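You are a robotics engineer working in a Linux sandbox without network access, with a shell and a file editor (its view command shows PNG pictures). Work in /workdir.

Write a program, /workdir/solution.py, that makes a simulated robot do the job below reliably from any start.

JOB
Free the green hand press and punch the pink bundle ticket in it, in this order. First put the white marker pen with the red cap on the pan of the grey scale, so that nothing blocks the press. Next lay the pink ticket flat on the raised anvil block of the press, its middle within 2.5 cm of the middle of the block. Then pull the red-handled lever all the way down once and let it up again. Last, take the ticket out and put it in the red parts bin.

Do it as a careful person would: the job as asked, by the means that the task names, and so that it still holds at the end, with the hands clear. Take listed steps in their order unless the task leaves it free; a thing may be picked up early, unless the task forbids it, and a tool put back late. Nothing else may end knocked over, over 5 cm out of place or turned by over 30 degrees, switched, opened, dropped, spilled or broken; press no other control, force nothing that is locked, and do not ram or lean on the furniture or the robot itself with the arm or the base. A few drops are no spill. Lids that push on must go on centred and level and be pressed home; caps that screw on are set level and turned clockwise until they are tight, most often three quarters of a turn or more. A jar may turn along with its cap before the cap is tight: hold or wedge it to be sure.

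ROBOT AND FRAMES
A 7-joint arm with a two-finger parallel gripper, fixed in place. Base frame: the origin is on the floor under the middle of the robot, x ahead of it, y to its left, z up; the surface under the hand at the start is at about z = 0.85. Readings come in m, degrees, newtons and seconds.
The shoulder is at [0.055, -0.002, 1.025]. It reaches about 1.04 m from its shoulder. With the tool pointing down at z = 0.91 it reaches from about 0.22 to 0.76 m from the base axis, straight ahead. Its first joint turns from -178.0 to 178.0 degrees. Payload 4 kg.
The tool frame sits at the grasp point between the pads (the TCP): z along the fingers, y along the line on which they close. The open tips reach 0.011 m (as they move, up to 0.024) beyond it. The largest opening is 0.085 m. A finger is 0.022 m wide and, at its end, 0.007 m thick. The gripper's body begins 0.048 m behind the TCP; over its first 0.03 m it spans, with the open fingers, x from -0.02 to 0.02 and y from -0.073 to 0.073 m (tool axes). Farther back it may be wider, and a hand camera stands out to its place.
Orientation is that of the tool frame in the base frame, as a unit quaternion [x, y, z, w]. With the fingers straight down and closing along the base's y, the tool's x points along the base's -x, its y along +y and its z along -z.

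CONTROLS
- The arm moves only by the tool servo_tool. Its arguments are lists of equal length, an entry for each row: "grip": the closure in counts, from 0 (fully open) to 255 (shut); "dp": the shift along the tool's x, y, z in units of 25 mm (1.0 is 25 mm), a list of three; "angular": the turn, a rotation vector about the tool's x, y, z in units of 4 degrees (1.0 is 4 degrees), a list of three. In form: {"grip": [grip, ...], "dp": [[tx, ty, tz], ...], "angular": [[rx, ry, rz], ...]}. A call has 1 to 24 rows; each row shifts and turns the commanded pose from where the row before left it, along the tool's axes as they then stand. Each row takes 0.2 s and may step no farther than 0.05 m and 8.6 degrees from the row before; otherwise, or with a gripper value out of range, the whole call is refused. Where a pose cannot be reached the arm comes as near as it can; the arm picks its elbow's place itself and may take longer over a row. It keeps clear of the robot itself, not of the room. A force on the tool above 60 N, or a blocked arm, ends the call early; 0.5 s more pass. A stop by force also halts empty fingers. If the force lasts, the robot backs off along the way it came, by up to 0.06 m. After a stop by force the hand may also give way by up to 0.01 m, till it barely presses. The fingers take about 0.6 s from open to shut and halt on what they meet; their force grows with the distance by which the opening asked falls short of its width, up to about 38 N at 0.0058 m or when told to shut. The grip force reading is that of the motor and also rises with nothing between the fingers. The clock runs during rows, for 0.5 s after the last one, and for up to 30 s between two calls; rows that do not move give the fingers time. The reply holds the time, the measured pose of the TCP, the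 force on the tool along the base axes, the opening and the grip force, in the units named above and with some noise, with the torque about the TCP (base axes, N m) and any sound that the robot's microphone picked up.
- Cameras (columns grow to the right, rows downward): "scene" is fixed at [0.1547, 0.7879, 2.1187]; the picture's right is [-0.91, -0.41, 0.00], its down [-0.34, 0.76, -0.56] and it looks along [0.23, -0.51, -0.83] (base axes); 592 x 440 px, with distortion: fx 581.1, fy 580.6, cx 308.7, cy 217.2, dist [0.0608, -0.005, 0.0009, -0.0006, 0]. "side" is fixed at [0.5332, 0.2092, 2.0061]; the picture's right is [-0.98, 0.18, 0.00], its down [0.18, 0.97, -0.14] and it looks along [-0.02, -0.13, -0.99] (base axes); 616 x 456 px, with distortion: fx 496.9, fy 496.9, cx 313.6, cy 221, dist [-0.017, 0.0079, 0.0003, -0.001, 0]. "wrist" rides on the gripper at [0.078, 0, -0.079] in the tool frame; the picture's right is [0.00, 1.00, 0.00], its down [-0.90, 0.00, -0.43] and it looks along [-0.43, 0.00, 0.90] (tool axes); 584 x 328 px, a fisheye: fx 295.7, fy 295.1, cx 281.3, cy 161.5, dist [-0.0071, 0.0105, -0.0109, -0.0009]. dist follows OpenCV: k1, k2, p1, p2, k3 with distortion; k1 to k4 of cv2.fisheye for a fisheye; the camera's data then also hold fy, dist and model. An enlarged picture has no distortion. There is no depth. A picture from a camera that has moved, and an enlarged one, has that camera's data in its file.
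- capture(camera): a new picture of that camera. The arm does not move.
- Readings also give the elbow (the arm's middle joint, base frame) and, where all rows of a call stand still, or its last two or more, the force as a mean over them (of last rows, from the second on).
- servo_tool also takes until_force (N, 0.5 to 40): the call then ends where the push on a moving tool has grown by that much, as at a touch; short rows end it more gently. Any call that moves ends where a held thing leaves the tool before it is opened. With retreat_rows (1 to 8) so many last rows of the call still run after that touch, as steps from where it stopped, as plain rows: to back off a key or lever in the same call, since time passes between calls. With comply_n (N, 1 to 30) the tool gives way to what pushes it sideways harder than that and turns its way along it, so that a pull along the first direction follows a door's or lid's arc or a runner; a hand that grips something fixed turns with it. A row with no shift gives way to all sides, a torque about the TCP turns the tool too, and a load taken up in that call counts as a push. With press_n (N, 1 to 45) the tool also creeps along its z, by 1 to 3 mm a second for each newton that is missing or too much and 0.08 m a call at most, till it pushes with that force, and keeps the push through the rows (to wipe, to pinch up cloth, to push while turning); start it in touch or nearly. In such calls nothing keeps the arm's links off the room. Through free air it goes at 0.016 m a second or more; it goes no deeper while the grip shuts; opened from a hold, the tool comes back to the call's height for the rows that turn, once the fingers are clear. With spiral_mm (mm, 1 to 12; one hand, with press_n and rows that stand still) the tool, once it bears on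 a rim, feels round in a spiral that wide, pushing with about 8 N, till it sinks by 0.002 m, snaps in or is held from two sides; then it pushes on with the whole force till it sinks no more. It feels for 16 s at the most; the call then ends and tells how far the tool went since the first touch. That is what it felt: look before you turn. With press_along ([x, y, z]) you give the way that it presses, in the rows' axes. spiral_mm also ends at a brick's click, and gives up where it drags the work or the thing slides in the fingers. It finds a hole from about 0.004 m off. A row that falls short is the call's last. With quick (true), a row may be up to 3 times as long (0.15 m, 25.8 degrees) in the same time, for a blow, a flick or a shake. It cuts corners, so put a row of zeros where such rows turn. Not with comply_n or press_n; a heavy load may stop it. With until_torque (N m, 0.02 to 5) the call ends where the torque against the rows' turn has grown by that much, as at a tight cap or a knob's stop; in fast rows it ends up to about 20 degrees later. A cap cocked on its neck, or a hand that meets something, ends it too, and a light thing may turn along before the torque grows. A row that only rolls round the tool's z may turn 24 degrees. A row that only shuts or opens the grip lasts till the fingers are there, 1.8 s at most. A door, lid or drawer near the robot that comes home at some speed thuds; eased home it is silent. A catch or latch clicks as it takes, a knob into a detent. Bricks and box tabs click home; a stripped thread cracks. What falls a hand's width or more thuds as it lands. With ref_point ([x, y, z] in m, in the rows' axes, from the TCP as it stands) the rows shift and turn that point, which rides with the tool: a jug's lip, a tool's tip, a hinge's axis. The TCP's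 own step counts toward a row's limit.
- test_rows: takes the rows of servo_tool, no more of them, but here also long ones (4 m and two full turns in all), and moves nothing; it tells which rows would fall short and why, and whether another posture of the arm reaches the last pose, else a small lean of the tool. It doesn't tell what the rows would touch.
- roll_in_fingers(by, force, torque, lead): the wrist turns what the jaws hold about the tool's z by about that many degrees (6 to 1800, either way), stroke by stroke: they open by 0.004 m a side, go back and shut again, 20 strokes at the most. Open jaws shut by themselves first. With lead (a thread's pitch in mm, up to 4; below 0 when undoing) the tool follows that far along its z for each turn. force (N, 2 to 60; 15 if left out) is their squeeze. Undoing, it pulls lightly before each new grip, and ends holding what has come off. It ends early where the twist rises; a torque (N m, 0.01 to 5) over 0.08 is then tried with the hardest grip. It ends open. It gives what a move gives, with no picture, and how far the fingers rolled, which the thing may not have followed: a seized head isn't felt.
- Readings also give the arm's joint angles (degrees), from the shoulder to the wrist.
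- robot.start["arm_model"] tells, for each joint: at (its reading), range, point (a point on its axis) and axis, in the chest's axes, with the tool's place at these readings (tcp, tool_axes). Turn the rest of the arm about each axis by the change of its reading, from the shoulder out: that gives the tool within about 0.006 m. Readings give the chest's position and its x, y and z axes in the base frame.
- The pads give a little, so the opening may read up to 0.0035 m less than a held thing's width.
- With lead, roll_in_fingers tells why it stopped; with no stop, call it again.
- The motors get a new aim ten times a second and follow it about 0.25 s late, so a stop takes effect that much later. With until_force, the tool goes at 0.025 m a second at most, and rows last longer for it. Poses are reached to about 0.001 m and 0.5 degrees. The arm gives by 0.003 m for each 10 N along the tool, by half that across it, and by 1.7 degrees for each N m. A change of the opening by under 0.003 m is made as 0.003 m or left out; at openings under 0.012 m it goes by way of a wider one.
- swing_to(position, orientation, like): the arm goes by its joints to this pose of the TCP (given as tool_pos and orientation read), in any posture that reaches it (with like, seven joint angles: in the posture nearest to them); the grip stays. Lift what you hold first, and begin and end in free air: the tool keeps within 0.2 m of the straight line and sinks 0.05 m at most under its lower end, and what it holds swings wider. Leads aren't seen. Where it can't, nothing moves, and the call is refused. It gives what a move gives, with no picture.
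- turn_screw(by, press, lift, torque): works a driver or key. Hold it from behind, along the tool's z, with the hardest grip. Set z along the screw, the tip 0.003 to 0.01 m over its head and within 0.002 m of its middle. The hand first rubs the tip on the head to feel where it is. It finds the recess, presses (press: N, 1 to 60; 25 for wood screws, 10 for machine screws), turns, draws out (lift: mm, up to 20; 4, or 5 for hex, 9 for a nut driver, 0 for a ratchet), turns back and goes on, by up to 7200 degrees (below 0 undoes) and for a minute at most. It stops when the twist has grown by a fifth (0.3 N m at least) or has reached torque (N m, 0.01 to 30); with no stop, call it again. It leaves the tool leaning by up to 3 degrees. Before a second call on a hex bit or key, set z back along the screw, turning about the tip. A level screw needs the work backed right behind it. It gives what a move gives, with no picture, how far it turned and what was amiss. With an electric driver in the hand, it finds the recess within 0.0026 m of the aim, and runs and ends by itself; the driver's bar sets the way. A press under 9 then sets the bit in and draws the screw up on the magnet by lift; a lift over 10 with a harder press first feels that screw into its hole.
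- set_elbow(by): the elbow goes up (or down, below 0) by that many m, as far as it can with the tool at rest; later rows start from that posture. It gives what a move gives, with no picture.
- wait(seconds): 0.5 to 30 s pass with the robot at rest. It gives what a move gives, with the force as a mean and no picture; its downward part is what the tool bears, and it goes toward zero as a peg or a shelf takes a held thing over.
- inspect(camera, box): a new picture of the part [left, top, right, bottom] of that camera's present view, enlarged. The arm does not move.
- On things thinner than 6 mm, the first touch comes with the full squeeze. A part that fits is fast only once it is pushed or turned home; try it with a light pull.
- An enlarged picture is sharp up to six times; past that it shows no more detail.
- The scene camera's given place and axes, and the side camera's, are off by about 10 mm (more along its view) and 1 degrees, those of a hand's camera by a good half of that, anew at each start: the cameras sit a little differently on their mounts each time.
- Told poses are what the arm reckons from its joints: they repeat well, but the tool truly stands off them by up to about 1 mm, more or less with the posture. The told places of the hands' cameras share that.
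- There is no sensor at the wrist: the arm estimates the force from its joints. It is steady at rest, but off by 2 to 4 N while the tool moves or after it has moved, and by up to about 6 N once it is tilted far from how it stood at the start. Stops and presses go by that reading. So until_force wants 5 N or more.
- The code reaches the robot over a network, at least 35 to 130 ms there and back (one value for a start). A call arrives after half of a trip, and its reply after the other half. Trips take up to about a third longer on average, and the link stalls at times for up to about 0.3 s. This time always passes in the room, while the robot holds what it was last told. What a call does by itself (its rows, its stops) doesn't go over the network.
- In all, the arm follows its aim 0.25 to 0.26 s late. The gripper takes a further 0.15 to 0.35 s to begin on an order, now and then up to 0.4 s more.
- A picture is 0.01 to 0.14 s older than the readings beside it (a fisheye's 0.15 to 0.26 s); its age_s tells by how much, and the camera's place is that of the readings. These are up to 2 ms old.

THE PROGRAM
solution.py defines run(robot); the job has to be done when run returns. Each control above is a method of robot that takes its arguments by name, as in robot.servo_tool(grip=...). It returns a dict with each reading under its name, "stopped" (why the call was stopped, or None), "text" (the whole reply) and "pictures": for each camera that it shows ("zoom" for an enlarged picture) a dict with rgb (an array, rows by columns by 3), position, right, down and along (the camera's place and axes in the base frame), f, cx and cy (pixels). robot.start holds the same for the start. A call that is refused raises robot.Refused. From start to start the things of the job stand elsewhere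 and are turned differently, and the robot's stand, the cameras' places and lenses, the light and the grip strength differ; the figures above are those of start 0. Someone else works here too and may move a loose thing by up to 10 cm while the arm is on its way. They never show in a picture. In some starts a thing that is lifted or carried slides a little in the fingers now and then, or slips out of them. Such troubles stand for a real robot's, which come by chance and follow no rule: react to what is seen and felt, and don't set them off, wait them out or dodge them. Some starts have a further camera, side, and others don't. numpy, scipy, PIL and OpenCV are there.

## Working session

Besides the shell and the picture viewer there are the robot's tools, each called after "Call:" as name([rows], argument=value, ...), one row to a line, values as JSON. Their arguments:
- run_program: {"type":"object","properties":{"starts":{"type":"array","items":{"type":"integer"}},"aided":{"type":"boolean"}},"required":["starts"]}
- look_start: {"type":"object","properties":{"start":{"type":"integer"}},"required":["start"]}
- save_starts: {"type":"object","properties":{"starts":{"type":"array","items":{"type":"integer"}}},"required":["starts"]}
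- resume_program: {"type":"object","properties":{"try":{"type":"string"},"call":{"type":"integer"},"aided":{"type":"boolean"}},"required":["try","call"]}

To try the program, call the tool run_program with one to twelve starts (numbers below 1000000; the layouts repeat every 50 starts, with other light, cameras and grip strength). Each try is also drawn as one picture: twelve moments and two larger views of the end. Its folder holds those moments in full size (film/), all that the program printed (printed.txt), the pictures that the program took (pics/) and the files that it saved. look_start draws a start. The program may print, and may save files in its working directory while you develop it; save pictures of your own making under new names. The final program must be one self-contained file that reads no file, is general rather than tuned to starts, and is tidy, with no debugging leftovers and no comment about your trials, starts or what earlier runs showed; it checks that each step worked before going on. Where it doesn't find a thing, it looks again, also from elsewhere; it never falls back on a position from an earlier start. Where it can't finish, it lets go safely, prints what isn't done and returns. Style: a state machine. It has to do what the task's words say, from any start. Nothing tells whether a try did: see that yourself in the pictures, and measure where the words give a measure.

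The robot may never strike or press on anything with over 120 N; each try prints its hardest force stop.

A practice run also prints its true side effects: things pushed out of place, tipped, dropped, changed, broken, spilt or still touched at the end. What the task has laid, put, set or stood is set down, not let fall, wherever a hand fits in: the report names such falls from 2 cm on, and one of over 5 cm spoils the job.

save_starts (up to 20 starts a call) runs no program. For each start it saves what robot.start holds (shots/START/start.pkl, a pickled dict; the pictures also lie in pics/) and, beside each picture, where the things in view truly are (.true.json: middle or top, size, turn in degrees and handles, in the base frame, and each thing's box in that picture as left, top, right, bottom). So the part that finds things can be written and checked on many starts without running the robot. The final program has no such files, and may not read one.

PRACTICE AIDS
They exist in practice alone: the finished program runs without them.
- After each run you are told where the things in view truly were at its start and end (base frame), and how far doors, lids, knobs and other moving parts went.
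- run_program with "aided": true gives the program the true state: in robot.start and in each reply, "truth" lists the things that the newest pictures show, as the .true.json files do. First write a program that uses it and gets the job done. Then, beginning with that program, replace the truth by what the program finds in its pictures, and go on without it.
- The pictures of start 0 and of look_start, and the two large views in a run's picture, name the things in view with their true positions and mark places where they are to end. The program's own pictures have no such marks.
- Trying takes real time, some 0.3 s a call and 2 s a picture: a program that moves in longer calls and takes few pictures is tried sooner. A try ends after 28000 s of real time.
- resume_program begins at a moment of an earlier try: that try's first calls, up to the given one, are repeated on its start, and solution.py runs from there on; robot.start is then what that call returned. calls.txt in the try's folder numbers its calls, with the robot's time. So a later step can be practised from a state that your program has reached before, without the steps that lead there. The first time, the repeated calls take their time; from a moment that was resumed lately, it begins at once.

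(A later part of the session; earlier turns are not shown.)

```bash
cd /workdir; cat src/50_job.py
```

```text
# ---------------------------------------------------------------- the job

class State(Enum):
    FIND_PRESS = auto()
    SURVEY = auto()
    FIND_PEN = auto()
    PICK_PEN = auto()
    PLACE_PEN = auto()
    FIND_TICKET = auto()
    FREE_TICKET = auto()
    SLIDE_TICKET = auto()
    PINCH_TICKET = auto()
    LAY_TICKET = auto()
    PULL_LEVER = auto()
    BIN_TICKET = auto()
    RECOVER = auto()
    GIVE_UP = auto()
    DONE = auto()


ROBOT_POLE = (-0.075, 0.145, 0.7), (-0.025, 0.195, 2.2)
SURVEYED = 0.47
SWEEP = (-0.17, -0.05), (-0.15, -0.35), (0.1, -0.45), (0.12, -0.18), (-0.1, -0.65)
OVERHANG = 0.044
PINCH_DEPTH, PINCH_TILT, PINCH_OPENING = 0.036, 15, 0.05
LAY_PLACE = -0.027, 0.012
VISITS, TROUBLES = 30, 5

PEN_ON_PAN = (-PEN_HALF, -PEN_RADIUS, 0), (PEN_HALF, PEN_RADIUS, 0.045)
PEN_BALLS = np.array([(x, 0, 0, PEN_RADIUS) for x in np.linspace(-0.06, 0.06, 9)])
TICKET_BALLS = np.array([(*TICKET_HALF * (x, y), 0, 0.001)
                         for x in (-1, 0, 1) for y in np.linspace(-1, 1, 5)])


class Job:
    """The state machine: each state has a method of its name that returns the next state."""

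    def __init__(self, robot):
        self.arm = Arm(robot)
        self.eyes = Eyes(robot, self.arm)
        self.press = self.bench = self.scale = self.bin = self.pen = self.ticket = None
        self.held = self.in_hand = self.doubted = None
        self.way_out, self.pushed_at = [], []
        self.pen_placed = self.punched = self.binned = False

    def run(self):
        state, visits, troubles = State.FIND_PRESS, Counter(), Counter()
        while state is not State.DONE:
            visits[state] += 1
            if visits[state] > VISITS or troubles[state] >= TROUBLES:
                state = State.GIVE_UP
            try:
                state = getattr(self, state.name.lower())()
            except (Trouble, self.arm.robot.Refused) as trouble:
                print(f"{state.name}: {trouble}")
                troubles[state] += 1
                state = State.DONE if state is State.GIVE_UP else State.RECOVER
        for done, step in ((self.pen_placed, "the pen is not on the scale's pan"),
                           (self.punched, "the ticket is not punched"),
                           (self.binned, "the ticket is not in the bin")):
            if not done:
                print("Not done:", step)

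    # ------------------------------------------------------------ getting about

    def room(self, clutter=LOW_CLUTTER, lever=True, into_bin=False):
        """What to keep off. The bench far from the press is taken to hold tall things."""
        front, left, back, stout = inv(self.press)[0, 3] + 0.2, 1.0, 0.26, 0.045
        if self.bench:
            front, left, stout = self.bench.front, self.bench.left, 0.014
        blocks = [PRESS_BASE, PRESS_ANVIL, *PRESS_CHEEKS, ((front, -2, -1), (2, left, 0)),
                  ((front, -2, -1), (2, -0.05, clutter))]
        if not into_bin:
            blocks.append(((front, -2, 0), (2, -SURVEYED, TALL_CLUTTER)))
        placed = [(np.eye(4), ROBOT_POLE)]
        if lever:
            placed.append((self.press @ lever_pose(0),
                           ((0, -stout, -stout), (LEVER_LENGTH + stout - 0.014, stout, stout))))
        if self.bin is not None:
            back = max(back, carry(inv(self.press) @ self.bin, corners(BIN_BLOCK))[:, 0].max())
            placed += [(self.bin, block) for block in (round_bin() if into_bin else [BIN_BLOCK])]
        blocks.append(((back, -2, 0), (2, 2, 2)))
        return Room(placed + [(self.press, block) for block in blocks])

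    def place_of(self, pose):
        local = inv(self.press) @ pose
        return np.array([local[0, 3], local[1, 3], wrap(yaw_of(local))])

    def pose_at(self, place, height=0.0):
        return self.press @ level(*place, height)

    def begin(self, routines, room, balls, preferences=0.0, enough=0.02):
        """Picks one of the hand paths and travels to where it begins; gives its index."""
        index, joints = self.arm.choose(routines, room, balls, np.array(preferences), enough)
        first = routines[index][0]
        way = np.array(subdivide([self.arm.pose, first], 0.02, 7))
        free = room.hand_clearance(way, self.arm.balls())
        if (len(way) < 10 and np.abs(joints - self.arm.joints).max() < 25
                and free.min() > min(0.03, *free[[0, -1]]) - 0.002):
            self.arm.move(first)
        else:
            self.arm.travel(joints, self.room())
        return index

    def back_out(self):
        """Leaves a tight place the way that was noted on going in."""
        while self.way_out:
            self.arm.move(self.way_out.pop(0), step=0.02, slack=0.02)

    # ------------------------------------------------------------ looking

    def look_at(self, target, distance, leans, sides, headings, elsewhere=False):
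        """Brings the hand's camera over a point and takes a picture.

        The camera stands toward one of `sides`, and the fingers lie toward one of `headings`
        from it; both are bearings in the press frame. The first of the leans is liked best.
        """
        poses, preferences = [], []
        now = self.arm.pose @ self.eyes.mount
        for lean, side, heading in product(leans, sides, headings):
            along = (self.press @ turn(Z, side) @ turn(Y, lean))[:3, :3] @ -Z
            down = (self.press @ turn(Z, heading))[:3, 0]
            camera = frame(target - distance * along, along, np.cross(down, along))
            way, spin = gap(camera, now)
            if (lean or side == sides[0]) and (way > 0.07 or not elsewhere):
                poses.append([camera @ inv(self.eyes.mount)])
                preferences.append(-abs(lean - leans[0]) / 60 - spin / 300)
        self.begin(poses, self.room(), self.arm.balls(), preferences, enough=0.05)
        return self.eyes.take()

    def view(self, shape, target, elsewhere):
        """A picture of a thing from where nothing stands in the way."""
        x, y, _ = carry(inv(self.press), target)
        if np.hypot(x, y) < 0.12:
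            return self.look_at(target, 0.27, (30, 40, 20), (180, 150, 210), (0, -30, 30), elsewhere)
        distance = 0.42 if shape is BIN or self.in_bin(target) else 0.33
        return self.look_at(target, distance, (0, 15, 30), range(0, 360, 60), range(0, 360, 45),
                            elsewhere)

    def hints(self, shape, last):
        """Places to look at: where the thing was, where a fixed camera sees it, the whole bench."""
        if last is not None:
            yield last[:3, 3]
        for place in SWEEP:
            for name in self.eyes.fixed:
                fit = shape.find([self.eyes.take(name)], carry(self.press, (-0.05, -0.3, 0)), 0.55)
                if fit:
                    yield fit.pose[:3, 3]
                    break
            yield carry(self.press, (*place, 0))

    def locate(self, shape, last):
        """Measures a thing with the hand's camera; gives its pose and the picture."""
        elsewhere = False
        for target in self.hints(shape, last):
            for _ in range(3):
                try:
                    picture = self.view(shape, target, elsewhere)
                except Unreachable:
                    break
                fit = shape.find([picture], target, 0.3)
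                elsewhere = fit is None or gap(fit.pose, shift(target))[0] < 0.07
                if fit is None:
                    break
                if elsewhere and fit.shown > 0.55:
                    return fit.pose, picture
                target = fit.pose[:3, 3]
        raise Trouble(f"the {shape.name} is nowhere to be seen")

    def confirm(self, shape, pose, leeway=0.015):
        """Looks from where the hand is: the thing's pose, or None if it seems to have been moved.

        A pose that was doubted, and then measured alike again, stands.
        """
        fit = shape.fit([self.eyes.take()], pose, LEVEL, 0.012)
        if shape.convinces(fit) and gap(fit.pose, pose)[0] < leeway:
            return fit.pose
        doubted, self.doubted = self.doubted, pose
        return pose if doubted is not None and gap(doubted, pose)[0] < 0.008 else None

    def in_bin(self, point):
        return self.bin is not None and np.all(np.abs(carry(inv(self.bin), point)) < BIN_BLOCK[1])

    def on_pan(self, pen):
        return np.abs(carry(inv(self.scale), pen[:3, 3]) - PAN_MIDDLE)[:2].max() < PAN_HALF - 0.03

    # ------------------------------------------------------------ holding

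    def close_on(self, shape, in_hand, balls, widths, rows=2):
        """Shuts the fingers and makes sure that they hold something of the expected width."""
        self.arm.grip(0.0, rows)
        if not widths[0] < self.arm.width < widths[1]:
            raise Trouble(f"the fingers did not get the {shape.name}")
        self.held, self.in_hand = shape, in_hand
        self.arm.load = np.column_stack([carry(in_hand, balls[:, :3]), balls[:, 3]])

    def check_hold(self):
        if self.arm.load is None or self.arm.width < 0.0008:
            self.arm.load = None
            raise Trouble(f"the {self.held.name} is no longer in the fingers")

    def let_go(self, opening, rows):
        self.held = self.arm.load = None
        self.arm.opening = max(self.arm.width - 0.003, 0)
        self.arm.grip(opening, rows)

    # ------------------------------------------------------------ states: the lie of the land

    def find_press(self):
        """Seeks the press with each camera, lifting and turning the arm between tries."""
        self.arm.grip(FULL_OPENING)
        aloft = shift(0.15 * Z) @ self.arm.pose
        for bearing in (None, 0, 35, -35, -70):
            if bearing is not None:
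                self.arm.follow([turn(Z, bearing) @ aloft])
            for name in (*self.eyes.fixed, "wrist"):
                picture = self.eyes.take(name)
                fit = PRESS.find([picture], (0.25, 0), 0.85)
                if fit:
                    faces_robot = inv(fit.pose)[0, 3] < 0
                    self.press = fit.pose if faces_robot else fit.pose @ turn(Z, 180)
                    fit = BIN.find([picture], self.press[:3, 3], 0.75)
                    self.bin = fit and fit.pose
                    return State.SURVEY
        print("The press is nowhere to be seen.")
        return State.GIVE_UP

    def survey(self):
        """Looks at the press from three sides, then measures the bench and what is on it."""
        views, leeway = [], np.array([0, -15, 15])
        for target, side, heading in (((-0.07, 0.02), 165, 0), ((-0.03, -0.05), 255, 90),
                                      ((-0.12, -0.11), 210, 170)):
            views.append(self.look_at(carry(self.press, (*target, 0)), 0.35, (25, 35),
                                      side + leeway, heading + leeway))
            if len(views) == 1:
                fit = PRESS.find(views, self.press[:3, 3], 0.1)
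                if fit is None:
                    raise Trouble("the hand's camera does not see the press")
                self.press = fit.pose @ turn(Z, 180 * (fit.pose[:3, 0] @ self.press[:3, 0] < 0))
        self.press = self.eyes.calibrate(views, self.press)
        self.bench = Bench(self.press, views)
        pen = PEN.find(views, self.press[:3, 3], 0.15)
        scale = SCALE.find(views[-1:], carry(self.press, (-0.15, -0.3, 0)), 0.3)
        self.scale = scale.pose if scale and scale.shown > 0.6 else self.locate(SCALE, None)[0]
        self.bin, picture = self.locate(BIN, self.bin)
        self.bench.update(picture)
        self.pen = pen and pen.pose
        return State.PICK_PEN if pen else State.FIND_PEN

    # ------------------------------------------------------------ states: the pen

    def find_pen(self):
        """Checks that the pen lies on the pan; if not, measures it from two sides."""
        self.arm.grip(FULL_OPENING)
        self.pen, picture = self.locate(PEN, self.pen)
        scale = SCALE.find([picture], self.scale[:3, 3], 0.15)
        self.scale = scale.pose if scale and scale.shown > 0.5 else self.scale
        self.pen_placed = self.on_pan(self.pen)
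        if self.pen_placed:
            return State.DONE if self.binned else State.FIND_TICKET
        pictures = [picture, self.view(PEN, self.pen[:3, 3], True)]
        fit = PEN.find(pictures, self.pen[:3, 3], 0.05)
        if fit is None:
            raise Trouble("the pictures of the pen do not agree")
        lying = PEN.lying(pictures, fit.pose, 7, 0.009)
        self.pen = fit.pose if lying is None else lying
        return State.PICK_PEN

    def pick_pen(self):
        """Takes the pen by its free end and draws it out, or by its middle where it lies loose."""
        pen, opening = self.pen, 0.045
        wedged = pen[2, 3] > BENCH_Z + ANVIL_TOP
        if wedged and pen[:3, 0] @ self.press[:3, 0] > 0:
            pen = pen @ turn(Z, 180)
        routines, holds, preferences = [], [], []
        for roll, pitch, flip in product(range(-40, 41, 10), (0, 10, 20, 30), (0, 180)):
            grasp = (shift(0.04 * wedged * X) @ turn(Y, pitch) @ shift((0.015 if wedged else 0.018) * Z)
                     @ turn(X, 180) @ turn(Z, flip))
            tool = pen @ turn(X, roll) @ grasp
            drawn = shift(0.09 * wedged * pen[:3, 0]) @ tool
            routines.append([tool @ shift(-0.08 * Z), tool, drawn, shift(0.07 * Z) @ drawn])
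            holds.append(inv(grasp))
            preferences.append(-(abs(roll) / 100 + pitch / 40) * (1 if wedged else 10))
        self.arm.grip(opening)
        index = self.begin(routines, self.room(0), hand_balls(opening), preferences, 0.008)
        hover, tool, drawn, lifted = routines[index]
        if self.confirm(PEN, self.pen, 0.007) is None:
            return State.FIND_PEN
        self.way_out = [hover]
        self.arm.move(tool @ shift(-0.02 * Z), step=0.02)
        self.arm.touch(tool, 8)
        self.close_on(PEN, holds[index], PEN_BALLS, (0.012, 0.022))
        self.way_out = [drawn, lifted]
        self.back_out()
        self.check_hold()
        return State.PLACE_PEN

    def place_pen(self):
        """Lowers the pen, corner to corner, onto the middle of the pan."""
        rests = [shift(PAN_MIDDLE + PEN_RADIUS * Z) @ turn(Z, yaw) @ inv(self.in_hand)
                 for yaw in (45, 135, 225, 315)]
        routines = [[shift(up * Z) @ self.scale @ rest for up in (0.09, 0.02)] for rest in rests]
        rest = rests[self.begin(routines, self.room(0), self.arm.balls())]
        self.check_hold()
        scale = self.confirm(SCALE, self.scale)
        if scale is None:
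            self.scale = self.locate(SCALE, self.scale)[0]
            return State.PLACE_PEN
        self.scale, tool = scale, scale @ rest
        self.way_out = [shift(0.09 * Z) @ tool]
        self.arm.move(shift(0.025 * Z) @ tool, step=0.02)
        if not self.arm.touch(shift(-0.012 * Z) @ tool):
            raise Trouble("the pen did not meet the pan")
        self.check_hold()
        self.let_go(0.036, 5)
< truncated lines 316-354 >
...       goal = (PRESS_BASE[0][0] - 0.08, self.bench.left + OVERHANG - TICKET_HALF[1], 0.0)
        shoulder = carry(inv(self.press), self.arm.shoulder)
        return SlidePlan(self.bench, self.place_of(self.ticket), goal, shoulder)

    def free_ticket(self):
        """Gives a ticket that leans or lies on something one light push toward bare bench."""
        known = [(self.press, b) for b in (PRESS_BASE, PRESS_ANVIL, *PRESS_CHEEKS, *PRESS_BOLTS)]
        known += [(self.scale, SCALE_TOP), (self.scale, SCALE_KEY), (self.pen, PEN_ON_PAN)]
        pushes = self.slide_plan().pushes(inv(self.press) @ self.ticket, self.bench.heights(known))
        pushes = sorted(((gain / 200 - 2 * sum(np.linalg.norm(start - spot) < 0.015
                                               for spot in self.pushed_at), start, end)
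                         for gain, start, end in pushes), key=lambda push: -push[0])[:12]
        if not pushes:
            raise Trouble("the ticket is hemmed in")
        slants = [(0, 0), *product((20, 40), range(0, 360, 60))]
        routines, spots, preferences = [], [], []
        for (merit, *way), (lean, side), flip in product(pushes, slants, range(0, 360, 90)):
            slant = turn(Z, side) @ turn(Y, lean) @ turn(X, 180) @ turn(Z, flip)
            start, end = (self.press @ shift(spot + 0.012 * Z) @ slant @ shift(-fingertip(0) * Z)
                          for spot in way)
            routines.append([shift(0.07 * Z) @ start, start, end])
            spots.append(way[0])
            preferences.append(merit - lean / 40)
        self.arm.grip(0.0)
        index = self.begin(routines, self.room(0), hand_balls(0), preferences, 0.008)
        hover, start, end = routines[index]
        self.pushed_at.append(spots[index])
        self.way_out = [hover]
        self.arm.move(shift(0.03 * Z) @ start, step=0.015)
        self.arm.touch(shift(-0.012 * Z) @ start)
        self.arm.touch(shift((self.arm.pose[2, 3] - start[2, 3]) * Z) @ end, 7)
        self.way_out = [shift(0.3 * (start - end)[:3, 3] + 0.07 * Z) @ self.arm.pose]
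        self.back_out()
        return State.FIND_TICKET

    def slide_ticket(self):
        """Drags the ticket with the fingertips till one end overhangs the bench's left edge."""
        place, plan = self.place_of(self.ticket), self.slide_plan()
        path = plan.path(place)
        if self.bench.clearance(path).min() < -0.02:
            raise Trouble("the ticket is hemmed in")
        routines = [[self.over(self.pose_at(p, 0.05), flip) for p in (*path[::6], path[-1])]
                    for flip in (180, 0)]
        flip = (180, 0)[self.begin(routines, self.room(0), hand_balls(0.05), (1, 0))]
        for _ in range(30):
            picture = self.eyes.take()
            spot, score = TICKET.search([picture], self.ticket[:3, 3], 0.06, ON_BENCH)
            fit = TICKET.fit([picture], spot @ ON_BENCH, LEVEL)
            seen = self.place_of(fit.pose)
            seen[2] = place[2] + wrap(seen[2] - place[2])
            if score < 0.3 or not TICKET.convinces(fit) or not plan.covers(seen):
                return State.FIND_TICKET
            self.ticket = fit.pose
            if np.all(np.abs(seen - plan.goal)[:2] < (0.015, 0.004)) and -7 < wrap(seen[2]) < 4:
                return State.PINCH_TICKET
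            place = plan.next_stop(seen)
            self.drag(seen, place, flip)
            self.ticket = self.pose_at(place, TICKET_THICKNESS / 2)
        raise Trouble("the ticket does not slide to the edge")

    def over(self, spot, flip, opening=0.0):
        """Tool pose with the fingertips on a level spot.

        With shut fingers the hand leans toward the shoulder to reach far, and away from the lever.
        """
        reach = (spot[:3, 3] - self.arm.shoulder) * (1, 1, 0)
        berth = (carry(self.press, LEVER_TIP) - spot[:3, 3]) * (1, 1, 0)
        lean = (unit(reach) * np.clip(190 * (np.linalg.norm(reach) - UPRIGHT_REACH), 0, 30)
                + unit(berth) * 190 * max(LEVER_BERTH - np.linalg.norm(berth), 0))
        tool = spot @ turn(X, 180) @ turn(Z, flip)
        tool[:3, :3] = turn(np.cross(lean, Z), opening == 0)[:3, :3] @ tool[:3, :3]
        return tool @ shift(-fingertip(opening) * Z)

    def drag(self, start, stop, flip):
        """One drag: by shut fingers, or by wide open ones if the ticket has to turn.

        The ticket lags behind the fingertips, so they begin behind its middle and go a little
        farther than it should. Open fingers sit so that their knuckles keep off things.
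        """
        change = (inv(self.pose_at(start)) @ self.pose_at(stop))[:2, 3]
        spin = stop[2] - start[2]
        opening = 0.08 if abs(spin) > 3.5 else 0.0
        slack, most = TICKET_HALF - (0.018, opening / 2 + 0.014), np.array([0.003, 0.003, 8])
        seat = -0.25 * change
        if opening:
            knuckles = carry(np.array([level(*start), level(*stop)]), [-0.074 * Y, 0.074 * Y])
            right, left = self.bench.distance(knuckles).min(axis=0) - 0.012
            seat[1] = np.median([-right, seat[1], left])
        elif self.bench.inside(stop) < 0.04:
            seat[1] = min(seat[1], -0.015 * np.cos(np.radians(stop[2])))
        lead = np.clip((0.1, 0.1, 0.3) * np.array([*change, spin]), -most, most)
        seat = shift(*np.clip(seat, -slack, slack), TICKET_THICKNESS)
        down = self.over(self.pose_at(start) @ seat, flip, opening)
        end = self.over(self.pose_at(stop) @ level(*lead, 0) @ seat, flip, opening)
        self.arm.opening = opening
        self.arm.move(shift(0.04 * Z) @ down)
        self.way_out = [shift(0.06 * Z) @ down]
        self.arm.move(shift(0.012 * Z) @ down, step=0.012)
        if not self.arm.touch(shift(-0.008 * Z) @ down):
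            raise Trouble("the fingertips did not meet the ticket")
        end = shift((self.arm.aim[2, 3] - down[2, 3]) * Z) @ end
        self.arm.follow([end], step=0.005 if opening else 0.008, degrees=3, settle=3,
                        press_n=8, press_along=(-down[2, :3]).tolist())
        self.arm.aim, self.way_out = self.arm.pose, []
        self.arm.move(shift(0.032 * Z) @ self.arm.pose, slack=0.02)
        self.arm.move(self.over(self.pose_at(stop, 0.05), flip), slack=0.02)

    def pinch_ticket(self):
        """Gets one finger under an overhanging end; shutting tips the ticket up about its far edge."""
        on_anvil = self.ticket[2, 3] > BENCH_Z + ANVIL_TOP / 2
        ticket = self.pose_at(self.place_of(self.ticket), self.ticket[2, 3] - BENCH_Z)
        routines, holds, preferences = [], [], []
        for end, inset in product((1, -1), (0.009, 0.006, 0.003)):
            tcp = PINCH_DEPTH - fingertip(0) - TICKET_HALF[0], end * (TICKET_HALF[1] - inset), 0
            holds.append(inv(frame(tcp, X, -end * Y)))
            tool = tipped(ticket) @ inv(holds[-1])
            near = shift(carry(ticket, (-0.055, 0.005 * end, 0)) - ticket[:3, 3]) @ tool
            hover = shift(carry(ticket, (-0.085, 0.015 * end, 0.08)) - ticket[:3, 3]) @ tool
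            routines.append([hover, near, tool])
            preferences.append(end / 2 + 100 * inset)
        self.arm.grip(PINCH_OPENING)
        try:
            index = self.begin(routines, self.room(0), hand_balls(PINCH_OPENING), preferences, 0.005)
        except Unreachable:
            return State.FREE_TICKET
        hover, near, tool = routines[index]
        if self.confirm(TICKET, ticket, 0.01) is None:
            return State.FIND_TICKET
        self.way_out = [hover]
        self.arm.move(near, step=0.02)
        self.way_out = [near, hover]
        self.arm.move(tool, step=0.008)
        self.close_on(TICKET, holds[index], TICKET_BALLS, (0.0008, 0.005), rows=12)
        way = ([(0, 0, 0.006), (-0.04, 0, 0.01), (-0.14, 0, 0.04)] if on_anvil
               else [(0, 0, 0.025), (0, -0.07, 0.06)])
        self.way_out = [shift(self.press[:3, :3] @ step) @ tool for step in way]
        self.back_out()
        self.check_hold()
        return State.BIN_TICKET if self.punched else State.LAY_TICKET

    def lay_ticket(self):
        """Sets the ticket's far edge on the anvil; opening the fingers lowers the rest of it."""
        end = -np.sign(self.arm.pose[:3, 0] @ self.press[:3, 1])
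        ticket = self.pose_at((LAY_PLACE[0], end * LAY_PLACE[1], 0), ANVIL_TOP + TICKET_THICKNESS / 2)

        def hand(*offset):
            return shift(self.press[:3, :3] @ offset) @ tipped(ticket) @ inv(self.in_hand)

        ready = hand(-0.11, 0, 0.02)
        self.begin([[ready, hand(0, 0, 0.008)]], self.room(0), WRIST_BALLS)
        self.way_out = [ready]
        self.arm.move(hand(-0.03, 0, 0.008), step=0.02)
        self.arm.move(hand(0, 0, 0.008), step=0.008)
        self.arm.move(hand(0, 0, 0.001), step=0.003)
        self.check_hold()
        self.let_go(PINCH_OPENING, 9)
        self.ticket = ticket
        self.way_out = [hand(-0.06, 0.008 * end, 0.001), hand(-0.1, 0.008 * end, 0.08)]
        self.back_out()
        return State.FIND_TICKET

    def pull_lever(self):
        """Takes the handle from the side, follows its arc till it stops, and brings it back up."""
        def hand(pulled, flip):
            grasp = frame((LEVER_GRIP, -0.005, 0), Y, -X) @ turn(Z, flip)
            return self.press @ lever_pose(pulled) @ grasp

        def pulled():
            x, _, z = carry(inv(self.press @ lever_pose(0)), self.arm.pose[:3, 3])
            return np.degrees(np.arctan2(z, x))

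        self.arm.grip(0.07)
        routines = [[hand(0, flip) @ shift(-0.09 * Z), *(hand(a, flip) for a in range(0, 56, 11))]
                    for flip in (0, 180)]
        flip = 180 * self.begin(routines, self.room(0, lever=False), hand_balls(0.03))
        self.way_out = [hand(0, flip) @ shift(-0.09 * Z)]
        self.arm.move(hand(0, flip), step=0.02)
        self.arm.grip(0.0)
        if not 0.02 < self.arm.width < 0.034:
            raise Trouble("the fingers did not get the lever's handle")
        asked = LEVER_TRAVEL - 2.5
        stopped = self.arm.follow([hand(a, flip) for a in np.linspace(2.5, asked, 21)])
        while not stopped and asked < LEVER_TRAVEL + 10:
            before = pulled()
            asked += max(1.0, LEVER_TRAVEL - 1 - before)
            stopped = self.arm.follow([hand(asked, flip)], step=0.002)
            if before > LEVER_TRAVEL - 2 and pulled() - before < 0.4:
                break
        self.punched = pulled() > LEVER_TRAVEL - 3
        self.arm.follow([hand(a, flip) for a in np.linspace(pulled(), 0, 22)])
        self.arm.grip(0.07)
        self.back_out()
        if not self.punched:
            raise Trouble("the lever did not go all the way down")
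        return State.FIND_TICKET

    def bin_ticket(self):
        """Stands the ticket on the bin's floor, leaning, and lets it tip over."""
        drops, routines, preferences = [], [], []
        for yaw, lean, pitch, across, along in product(
                (0, 180), (-20, -12, 12, 20), (0, 8, -8), (0.02, 0.035, 0.05), (-0.025, 0, 0.025)):
            rise = BIN_FLOOR + TICKET_HALF[1] * np.sin(np.radians(abs(pitch)))
            edge = turn(Z, yaw) @ shift(along, np.sign(lean) * across, rise)
            middle = edge @ turn(X, 180 + lean) @ turn(Y, pitch) @ shift(-TICKET_HALF[0] * Z)
            drops.append(middle @ shift(-self.in_hand[:3, 3]))
            hover = self.bin @ drops[-1] @ shift(-0.2 * Z)
            routines.append([hover @ shift(0.04, 0, -0.06) @ turn(Y, 17), hover, self.bin @ drops[-1]])
            preferences.append(abs(lean) / 60 - abs(pitch) / 16 - 8 * abs(along))
        balls = np.vstack([hand_balls(0.028), self.arm.load])
        drop = drops[self.begin(routines, self.room(0, into_bin=True), balls, preferences, 0.015)]
        self.check_hold()
        pose = self.confirm(BIN, self.bin)
        if pose is None:
            self.bin = self.locate(BIN, self.bin)[0]
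            return State.BIN_TICKET
        self.bin, tool = pose, pose @ drop
        self.arm.move(tool @ shift(-0.2 * Z))
        self.way_out = [tool @ shift(-0.2 * Z)]
        self.arm.move(tool @ shift(-0.12 * Z), step=0.025)
        if not self.arm.touch(tool @ shift(0.02 * Z)):
            raise Trouble("the ticket did not meet the bin's floor")
        if gap(self.arm.pose, tool)[0] > 0.035:
            raise Trouble("something is in the way into the bin")
        self.let_go(0.028, 6)
        self.ticket = self.bin
        self.back_out()
        return State.FIND_TICKET

    # ------------------------------------------------------------ states: trouble

    def recover(self):
        """Gets the hand clear, and takes the job up again from what is still in it."""
        if self.arm.load is None:
            if self.held:
                below = level(*(self.arm.pose @ self.in_hand)[:2, 3], 0)
                self.pen, self.ticket = (below, self.ticket) if self.held is PEN else (self.pen, below)
            self.held = None
            self.arm.grip(max(self.arm.width + 0.02, PINCH_OPENING))
        self.back_out()
        if self.bench is None or self.scale is None or self.bin is None:
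            return State.FIND_PRESS if self.bench is None else State.SURVEY
        if self.held is PEN:
            return State.PLACE_PEN
        if self.held is TICKET:
            return State.BIN_TICKET if self.punched else State.LAY_TICKET
        return State.FIND_TICKET if self.pen_placed and not self.binned else State.FIND_PEN

    def give_up(self):
        """Sets down what the hand holds on bare bench, and lifts the hand clear."""
        self.back_out()
        if self.arm.load is not None:
            places = np.array(list(product(np.arange(-0.4, 0, 0.02), np.arange(-0.3, 0.1, 0.02), [0])))
            free = np.minimum(self.bench.clearance(places), self.bench.inside(places) - 0.07)
            grip = inv(self.in_hand) if self.held is PEN else turn(X, 180)
            routines = [[self.pose_at(places[free.argmax()], z) @ turn(Z, yaw) @ grip
                         for z in (0.15, 0.07)] for yaw in range(0, 360, 45)]
            hover = routines[self.begin(routines, self.room(0), self.arm.balls())][0]
            self.arm.touch(shift(-0.16 * Z) @ hover)
            self.let_go(0.04, 6)
            self.arm.move(hover)
        return State.DONE


def tipped(ticket):
    """The ticket's pose once it is tipped up about its far edge."""
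    return ticket @ shift(TICKET_HALF[0] * X) @ turn(Y, PINCH_TILT) @ shift(-TICKET_HALF[0] * X)


def round_bin():
    """Blocks for the bin's walls, and for the unknown things that may stand round it."""
    (x, y), blocks = BIN_HALF, []
    for inset, outer, height in ((0.005, 0.03, BIN_HEIGHT), (-0.03, 0.25, TALL_CLUTTER)):
        a, b, c, d = x - inset, y - inset, x + outer, y + outer
        blocks += [((a, -d, 0), (c, d, height)), ((-c, -d, 0), (-a, d, height)),
                   ((-c, b, 0), (c, d, height)), ((-c, -d, 0), (c, -b, height))]
    return blocks


def run(robot):
    Job(robot).run()
```

```bash
cd /workdir; sed -n 312,358p src/50_job.py; cat src/40_slide.py
```

```text
        if not self.arm.touch(shift(-0.012 * Z) @ tool):
            raise Trouble("the pen did not meet the pan")
        self.check_hold()
        self.let_go(0.036, 5)
        self.pen = tool @ self.in_hand
        self.back_out()
        fit = PEN.find([self.eyes.take()], self.pen[:3, 3], 0.05)
        self.pen_placed = fit is not None and self.on_pan(fit.pose)
        if not self.pen_placed:
            return State.FIND_PEN
        return State.FIND_PEN if self.binned else State.FIND_TICKET

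    # ------------------------------------------------------------ states: the ticket

    def find_ticket(self):
        """Sees where the ticket is and how it lies, and chooses what comes next by that."""
        self.arm.grip(FULL_OPENING)
        untouched = self.ticket is None
        self.ticket, picture = self.locate(TICKET, self.ticket)
        if self.in_bin(self.ticket[:3, 3]):
            self.binned = True
            return State.FIND_PEN if self.punched else State.GIVE_UP
        lying = TICKET.lying([picture], self.ticket, 4, 0.007)
        if lying is None:
            pictures = [picture, self.view(TICKET, self.ticket[:3, 3], True)]
            fit = TICKET.find(pictures, self.ticket[:3, 3], 0.05)
            if fit is None:
                raise Trouble("the pictures of the ticket do not agree")
            self.ticket, lying = fit.pose, TICKET.lying(pictures, fit.pose, 5, 0.008)
        if lying is None:
            return State.FREE_TICKET
        self.ticket, place = lying, self.place_of(lying)
        if lying[2, 3] < BENCH_Z + ANVIL_TOP:
            self.bench.update(picture, lying if untouched else None)
            return State.SLIDE_TICKET if self.bench.clearance(place) > -0.01 else State.FREE_TICKET
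        off_middle = np.linalg.norm(place[:2] - ANVIL_MIDDLE)
        if off_middle < 0.021 and not self.punched:
            return State.PULL_LEVER
        return State.PINCH_TICKET if off_middle < 0.06 else State.FREE_TICKET

    def slide_plan(self):
        """The ways from where the ticket lies to where one end overhangs the bench's left edge."""
        goal = (PRESS_BASE[0][0] - 0.08, self.bench.left + OVERHANG - TICKET_HALF[1], 0.0)
        shoulder = carry(inv(self.press), self.arm.shoulder)
        return SlidePlan(self.bench, self.place_of(self.ticket), goal, shoulder)

    def free_ticket(self):
# ---------------------------------------------------------------- sliding the ticket

# The hand can stand upright within this reach of the shoulder, and this far from the lever's tip.
UPRIGHT_REACH, LEVER_BERTH = 0.62, 0.115
LEVER_TIP = carry(lever_pose(0), LEVER_LENGTH * X)
TICKET_GYRATION = np.sqrt(np.sum(TICKET_HALF ** 2) / 3)


class SlidePlan:
    """Ways to slide the ticket round obstacles; a place is (x, y, yaw) in the press frame."""

    CELL = np.array([0.005, 0.005, 7.5])
    MOVES = [(x, y, 0) for x in (-1, 0, 1) for y in (-1, 0, 1) if x or y] + [(0, 0, -1), (0, 0, 1)]

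    def __init__(self, bench, start, goal, shoulder):
        self.bench, self.goal = bench, np.array(goal)
        low = np.minimum(start, goal)[:2] - 0.16
        high = np.maximum(start, goal)[:2] + 0.16
        below = np.ceil((self.goal[:2] - low) / self.CELL[:2]).astype(int)
        self.origin = self.goal - self.CELL * (*below, 0)
        self.shape = (*np.ceil((high - self.origin[:2]) / self.CELL[:2]).astype(int), 24)
        places = self.origin + self.CELL * np.moveaxis(np.indices(self.shape), 0, -1)
        self.free = bench.clearance(places)
        toll = (1 + (0.015 / (np.maximum(self.free, 0) + 0.003)) ** 2
                + 4e4 * np.maximum(-self.free, 0) + 300 * (bench.inside(places) < 0.012))
        toll[[0, -1]] = toll[:, [0, -1]] = np.inf
        reach, berth = (np.linalg.norm(places[..., :2] - point[:2], axis=-1)
                        for point in (shoulder, LEVER_TIP))
        leaning = (reach > UPRIGHT_REACH + 0.03) | (berth < LEVER_BERTH - 0.015)
        self.tolls = {move: toll * (3 + 60 * leaning if move[2] else np.hypot(*move[:2]))
                      for move in self.MOVES}
        cost = np.full(self.shape, np.inf)
        cost[below[0], below[1], 0] = 0
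        self.cost = self.spread(cost, self.tolls)

    @staticmethod
    def spread(cost, tolls):
        """Lowers the cost of each place to that of its cheapest way on."""
        before = None
        while not np.array_equal(before, cost):
            before = cost
            for move, toll in tolls.items():
                cost = np.minimum(cost, np.roll(cost, np.negative(move), (0, 1, 2)) + toll)
        return cost

    def covers(self, place):
        cell = (place - self.origin)[:2] / self.CELL[:2]
        return np.all((cell > 8) & (cell < np.array(self.shape[:2]) - 9))

    def cell_of(self, place):
        return np.round((place - self.origin) / self.CELL).astype(int)

    def path(self, place):
        """Places from this one to the goal."""
        cell = self.cell_of(place)
        places = [place]
        while self.cost[tuple(cell % self.shape)] > 0:
            cell = cell + min(self.MOVES, key=lambda move: self.tolls[move][tuple(cell % self.shape)]
                              + self.cost[tuple((cell + move) % self.shape)])
            places.append(self.origin + self.CELL * cell)
        if len(places) == 1:
            places.append(self.origin + self.CELL * cell)
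        return np.array(places)

    def next_stop(self, place):
        """The farthest place on the path that one straight, slipping drag can safely aim for."""
        path = self.path(place)
        narrowest = np.minimum.accumulate(self.bench.clearance(path))
        shares = np.linspace(0.1, 1, 10)
        for index in range(len(path) - 1, 2, -1):
            change = path[index] - place
            distance, angle = np.hypot(*change[:2]), abs(change[2])
            if angle > 24 or distance > (0.05 if angle > 4 else 0.13):
                continue
            free = self.bench.clearance(place + shares[:, None] * change)
            stray = shares * (0.15 * distance + 0.0004 * angle)
            if free.min() > min(narrowest[index], 0.015) - 0.002 and np.all(free > stray - 0.002):
                return path[index]
        return path[min(2, len(path) - 1)]


    def pushes(self, ticket, heights):
        """Pushes on the edge of a ticket that lies on something, which bring it toward the goal.

        Each is (gain, where the fingertips begin, where they end); all is in the press frame.
        """
        bench, place = self.bench, np.array([*ticket[:2, 3], yaw_of(ticket)])
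        floors = ndimage.grey_dilation(heights, footprint=np.hypot(*np.ogrid[-7:8, -7:8]) < 7.5)
        sides = [(side, along) for side in (X, -X, Y, -Y) for along in np.linspace(-1, 1, 9)]
        rim = carry(ticket, [(side + along * np.cross(Z, side)) * (*TICKET_HALF, 0)
                             for side, along in sides])
        outward = unit([ticket[:3, :3] @ side * (1, 1, 0) for side, _ in sides])
        across = np.cross(Z, rim - ticket[:3, 3])
        steppable = np.maximum(bench.read(heights, rim), rim[:, 2]) + 0.004
        shares = np.linspace(0, 1, 12)[:, None]
        toll = np.where((self.free < 0) & np.isfinite(self.cost), 40, np.inf)
        cost = self.spread(self.cost, {move: toll * np.linalg.norm(move) for move in self.MOVES})
        for i, slant, stroke in product(range(len(rim)), (-25, 0, 25), (0.015, 0.03, 0.05, 0.08)):
            heading = turn(Z, slant)[:3, :3] @ -outward[i]
            spin = stroke * across[i] @ heading / (TICKET_GYRATION ** 2 + across[i] @ across[i])
            slide = stroke * heading - spin * across[i]
            after, moves = place + (*slide[:2], np.degrees(spin)), slide + spin * across
            if abs(sides[i][1]) == 1 or abs(spin) > 0.6 or bench.inside(after) < 0.03:
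                continue
            start, end = rim[i] + 0.021 * outward[i], rim[i] + (stroke - 0.01) * heading
            floor = bench.read(floors, start + shares * (end - start))
            ahead = bench.read(heights, rim + shares[..., None] * moves)
            blocked = (np.sum(moves * outward, axis=1) > 0) & (ahead > steppable)
            if floor.max() == floor[0] < max(rim[i, 2], 0) + 0.005 and not blocked.any():
                start[2] = end[2] = max(floor[0] - 0.003, rim[i, 2] - 0.03)
                now, then = (cost[tuple(self.cell_of(p) % self.shape)] for p in (place, after))
                yield now - then, start, end
```

```bash
cd /workdir; cat dev/hook.py dev/pendrops.py dev/bt.sh; ls runs | tail -20; wc -l runs/022_start27/log.txt
```

```text
# ======== dev hook
import sys as _sys, time as _time, traceback as _tb
np.set_printoptions(precision=1, suppress=True, linewidth=200)
import json as _json
_LOG = open('log.txt', 'w'); _SHOTS = open('shots.txt', 'w')
_S = dict(job=None, truth={}, n=0, t=0, depth=0, lastpic='')
def _log(*a):
    print(*[round(float(x), 3) if isinstance(x, (float, np.floating)) else x for x in a], file=_LOG, flush=True)
class _Robot:
    def __init__(s, robot):
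        s._r = robot; s.start = robot.start; s.Refused = robot.Refused; s._note(robot.start)
    def _note(s, r):
        t = r.get('truth')
        if t:
            t = t['things'] if isinstance(t, dict) else t
            _S['truth'].update({k['name']: k for k in t})
        _S['t'] = r.get('t', _S['t'])
    def __getattr__(s, name):
        f = getattr(s._r, name)
        def call(**k):
            _S['n'] += 1
            try: r = f(**k)
            except s.Refused as e:
                _log('   REFUSED', _S['n'], name, str(e)[:200]); raise
            s._note(r)
            if name == 'capture':
                j = _S['job']; out = []
                t = r.get('truth') or []
                t = t['things'] if isinstance(t, dict) else t
                for q in t:
                    if q['name'] in ('marker pen', 'bundle ticket') and j.press is not None:
                        c = np.array(q['centre']); h = carry(inv(j.arm.pose), c)
                        out.append('%s %s %.0f/%s' % (q['name'].split()[1], np.round(carry(inv(j.press), c) * 1000).astype(int), q['yaw'] - yaw_of(j.press), q.get('tilt')) + (' hand %s' % (h * 1000) if np.linalg.norm(h) < 0.08 and j.arm.width < 0.02 else ''))
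                _S['pics'] = _S.get('pics', 0) + 1; idx = _S['n'] + _S['pics']
                _log('  pic', _S['n'], '#%d' % idx, k['camera'], 't', _S['t'], ' | '.join(out))
                L = lambda m: None if m is None else np.round(m, 6).tolist()
                print(_json.dumps(dict(idx=idx, cam=k['camera'], state=_S.get('state'), tool=L(j.arm.pose), w=j.arm.width, load=L(j.arm.load), corr=L(j.eyes.correction), press=L(j.press), true={n: L(_true(n)) for n in ('press', 'scale', 'bin', 'ticket', 'pen')}, tilt={n: _S['truth'].get(n, {}).get('tilt') for n in ('marker pen', 'bundle ticket')})), file=_SHOTS, flush=True)
            if r.get('stopped') and not (k.get('until_force') and 'as was asked' in r['stopped']): _log('   stop', _S['n'], r['stopped'][:150])
            for w in ('thud', 'click', 'crack'):
                if w in r.get('text', '') and name != 'capture': _log('   sound', _S['n'], [l for l in r['text'].split('\n') if w in l][0][:120])
            return r
        return call
def _true(name):
    T = _S['truth']
    def flat(n, d, z=None):
        k = T[n]; return level(*k.get('centre', k.get('top'))[:2], k['yaw'] + d, BENCH_Z if z is None else k['centre'][2])
    try:
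        return dict(press=lambda: flat('snap press anvil', 90), scale=lambda: flat('bench scale', 90), bin=lambda: flat('packed bin', -90), ticket=lambda: flat('bundle ticket', 90, 1), pen=lambda: flat('marker pen', 0, 1))[name]()
    except KeyError: return None
def _err(name, pose):
    t = _true(name); j = _S['job']; s = ''
    if j is not None and j.press is not None:
        l = inv(j.press) @ pose; s = 'at %s yaw %.0f tilt %.0f' % (np.round(l[:3, 3] * 1000).astype(int), yaw_of(l), tilt_of(l))
    if t is not None:
        d = inv(t) @ pose; s += ' ERR %s' % np.r_[d[:3, 3] * 1000, wrap(yaw_of(d))]
    return s
def _wrap(cls, name, after):
    f = getattr(cls, name)
    def g(self, *a, **k):
        t0 = _time.process_time(); _S['depth'] += cls is Shape
        try: r = f(self, *a, **k)
        finally: _S['depth'] -= cls is Shape
        after(self, r, a, _time.process_time() - t0); return r
    setattr(cls, name, g)
def _fit(s, r, a, dt):
    if not _S['depth']: _log('   fit', s.name, 'shown', r.shown, 'matched', r.matched, _err(s.name, r.pose))
_wrap(Shape, 'fit', _fit)
_wrap(Shape, 'find', lambda s, r, a, dt: _log('   find', s.name, *(('shown', r.shown, 'matched', r.matched, _err(s.name, r.pose)) if r else ('NONE',)), 'cpu %.1f' % dt))
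_wrap(Arm, 'touch', lambda s, r, a, dt: _log('   touch', _S['n'], r, 'left %.1f' % (1000 * gap(s.pose, a[0])[0]), 'F', s.force))
_wrap(Job, 'close_on', lambda s, r, a, dt: _log('   closed', _S['n'], s.arm.width))
_wrap(Job, 'drag', lambda s, r, a, dt: _log('   drag', _S['n'], a[0] * (1000, 1000, 1), '->', a[1] * (1000, 1000, 1)))
_wrap(Job, 'begin', lambda s, r, a, dt: _log('   begin', _S['n'], r, 'of', len(a[0]), 'q', np.round(s.arm.joints).astype(int), 'cpu %.1f' % dt))
_wrap(Bench, '__init__', lambda s, r, a, dt: _log('   bench left', s.left, 'front', s.front))
_wrap(Eyes, 'calibrate', lambda s, r, a, dt: _log('   correction', s.correction[:3, 3] * 1000, Rotation.from_matrix(s.correction[:3, :3]).as_rotvec(degrees=True)))
_wrap(SlidePlan, '__init__', lambda s, r, a, dt: (_log('   plan cpu %.1f' % dt), cv2.imwrite('map%d.png' % _S['n'], np.uint8(np.clip(128 + 2000 * s.bench.free, 0, 255) * (s.bench.free > 0))[::-1, ::-1])))
def _state(name):
    f = getattr(Job, name)
    def g(self):
        _S['job'] = self; _S['state'] = name; _log('STATE', name, 'call', _S['n'], 't', _S['t'])
        try: return f(self)
        except (Trouble, self.arm.robot.Refused) as e:
            _log('TROUBLE', name, e); raise
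        except Exception:
            _log('CRASH', _tb.format_exc()); raise
    setattr(Job, name, g)
for _s in State:
    if _s is not State.DONE: _state(_s.name.lower())
_touch0 = Arm.touch
def _touch1(s, pose, *a):
    j = _S['job']
    if _S['state'] == 'free_ticket': _log('   go', *[np.round(carry(inv(j.press), carry(q, fingertip(0) * Z)) * 1000).astype(int) for q in (s.pose, pose)], 'lean %.0f' % (180 - tilt_of(pose)))
    return _touch0(s, pose, *a)
Arm.touch = _touch1
def run(robot):
    job = Job(_Robot(robot)); job.run()
    _log('END t', _S['t'], 'calls', _S['n'], 'cpu %.0f' % _time.process_time(), job.pen_placed, job.punched, job.binned)
# ======== dev: let the pen go on purpose, to practise the recovery
_place = Job.place_pen
def _rng(j):
    if 'rng' not in _S: _S['rng'] = np.random.default_rng(int(np.sum(j.arm.robot.start['pictures']['wrist']['rgb'], dtype=np.int64)))
    return _S['rng']
def _drop_pen(self):
    _S['drops'] = _S.get('drops', 0) + 1
    if _S['drops'] > 3: return _place(self)
    r = _rng(self); _S['job'] = self; _S['state'] = 'place_pen'; _log('STATE place_pen call', _S['n'], 'DROP')
    if _S['drops'] == 1 and r.uniform() < 0.5:
        _log('TROUBLE deliberate drop at once')
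    else:
        spot = [(-0.13, 0.0), (-0.12, -0.1), (-0.08, -0.18), (-0.16, -0.17), (-0.15, -0.27)][r.integers(5)] + r.uniform(-0.03, 0.03, 2)
        pitch = r.uniform(-20, 20); h = r.uniform(0.09, 0.16)
        routines = [[self.pose_at((*spot, yaw), h) @ turn(Y, pitch) @ inv(self.in_hand)] for yaw in r.uniform(-180, 180, 8)]
        self.begin(routines, self.room(0), self.arm.balls())
        _log('TROUBLE deliberate drop at', spot * 1000, round(h, 2), round(pitch))
    self.arm.grip(0.03); self.arm.load = None
    raise Trouble('deliberate')
Job.place_pen = _drop_pen
_ft = Job.find_ticket
def _stop(self):
    _log('STATE find_ticket (stop here)'); return State.DONE
Job.find_ticket = _stop
#!/bin/bash
# bt.sh [clean] : build solution.py (with the logging hook unless "clean")
cd /workdir
cat src/10_base.py src/20_arm.py src/30_sight.py src/40_slide.py src/50_job.py > solution.py
[ "$1" = clean ] || cat dev/hook.py >> solution.py
cd /tmp && python3 -c "
import runpy; runpy.run_path('/workdir/solution.py'); print('built')"
020_start24
020_start25
021_start26
021_start27
021_start28
021_start29
021_start30
021_start31
021_start32
021_start33
021_start34
021_start35
021_start36
021_start37
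022_start1
022_start16
022_start23
022_start27
022_start38
022_start39
143 runs/022_start27/log.txt
```

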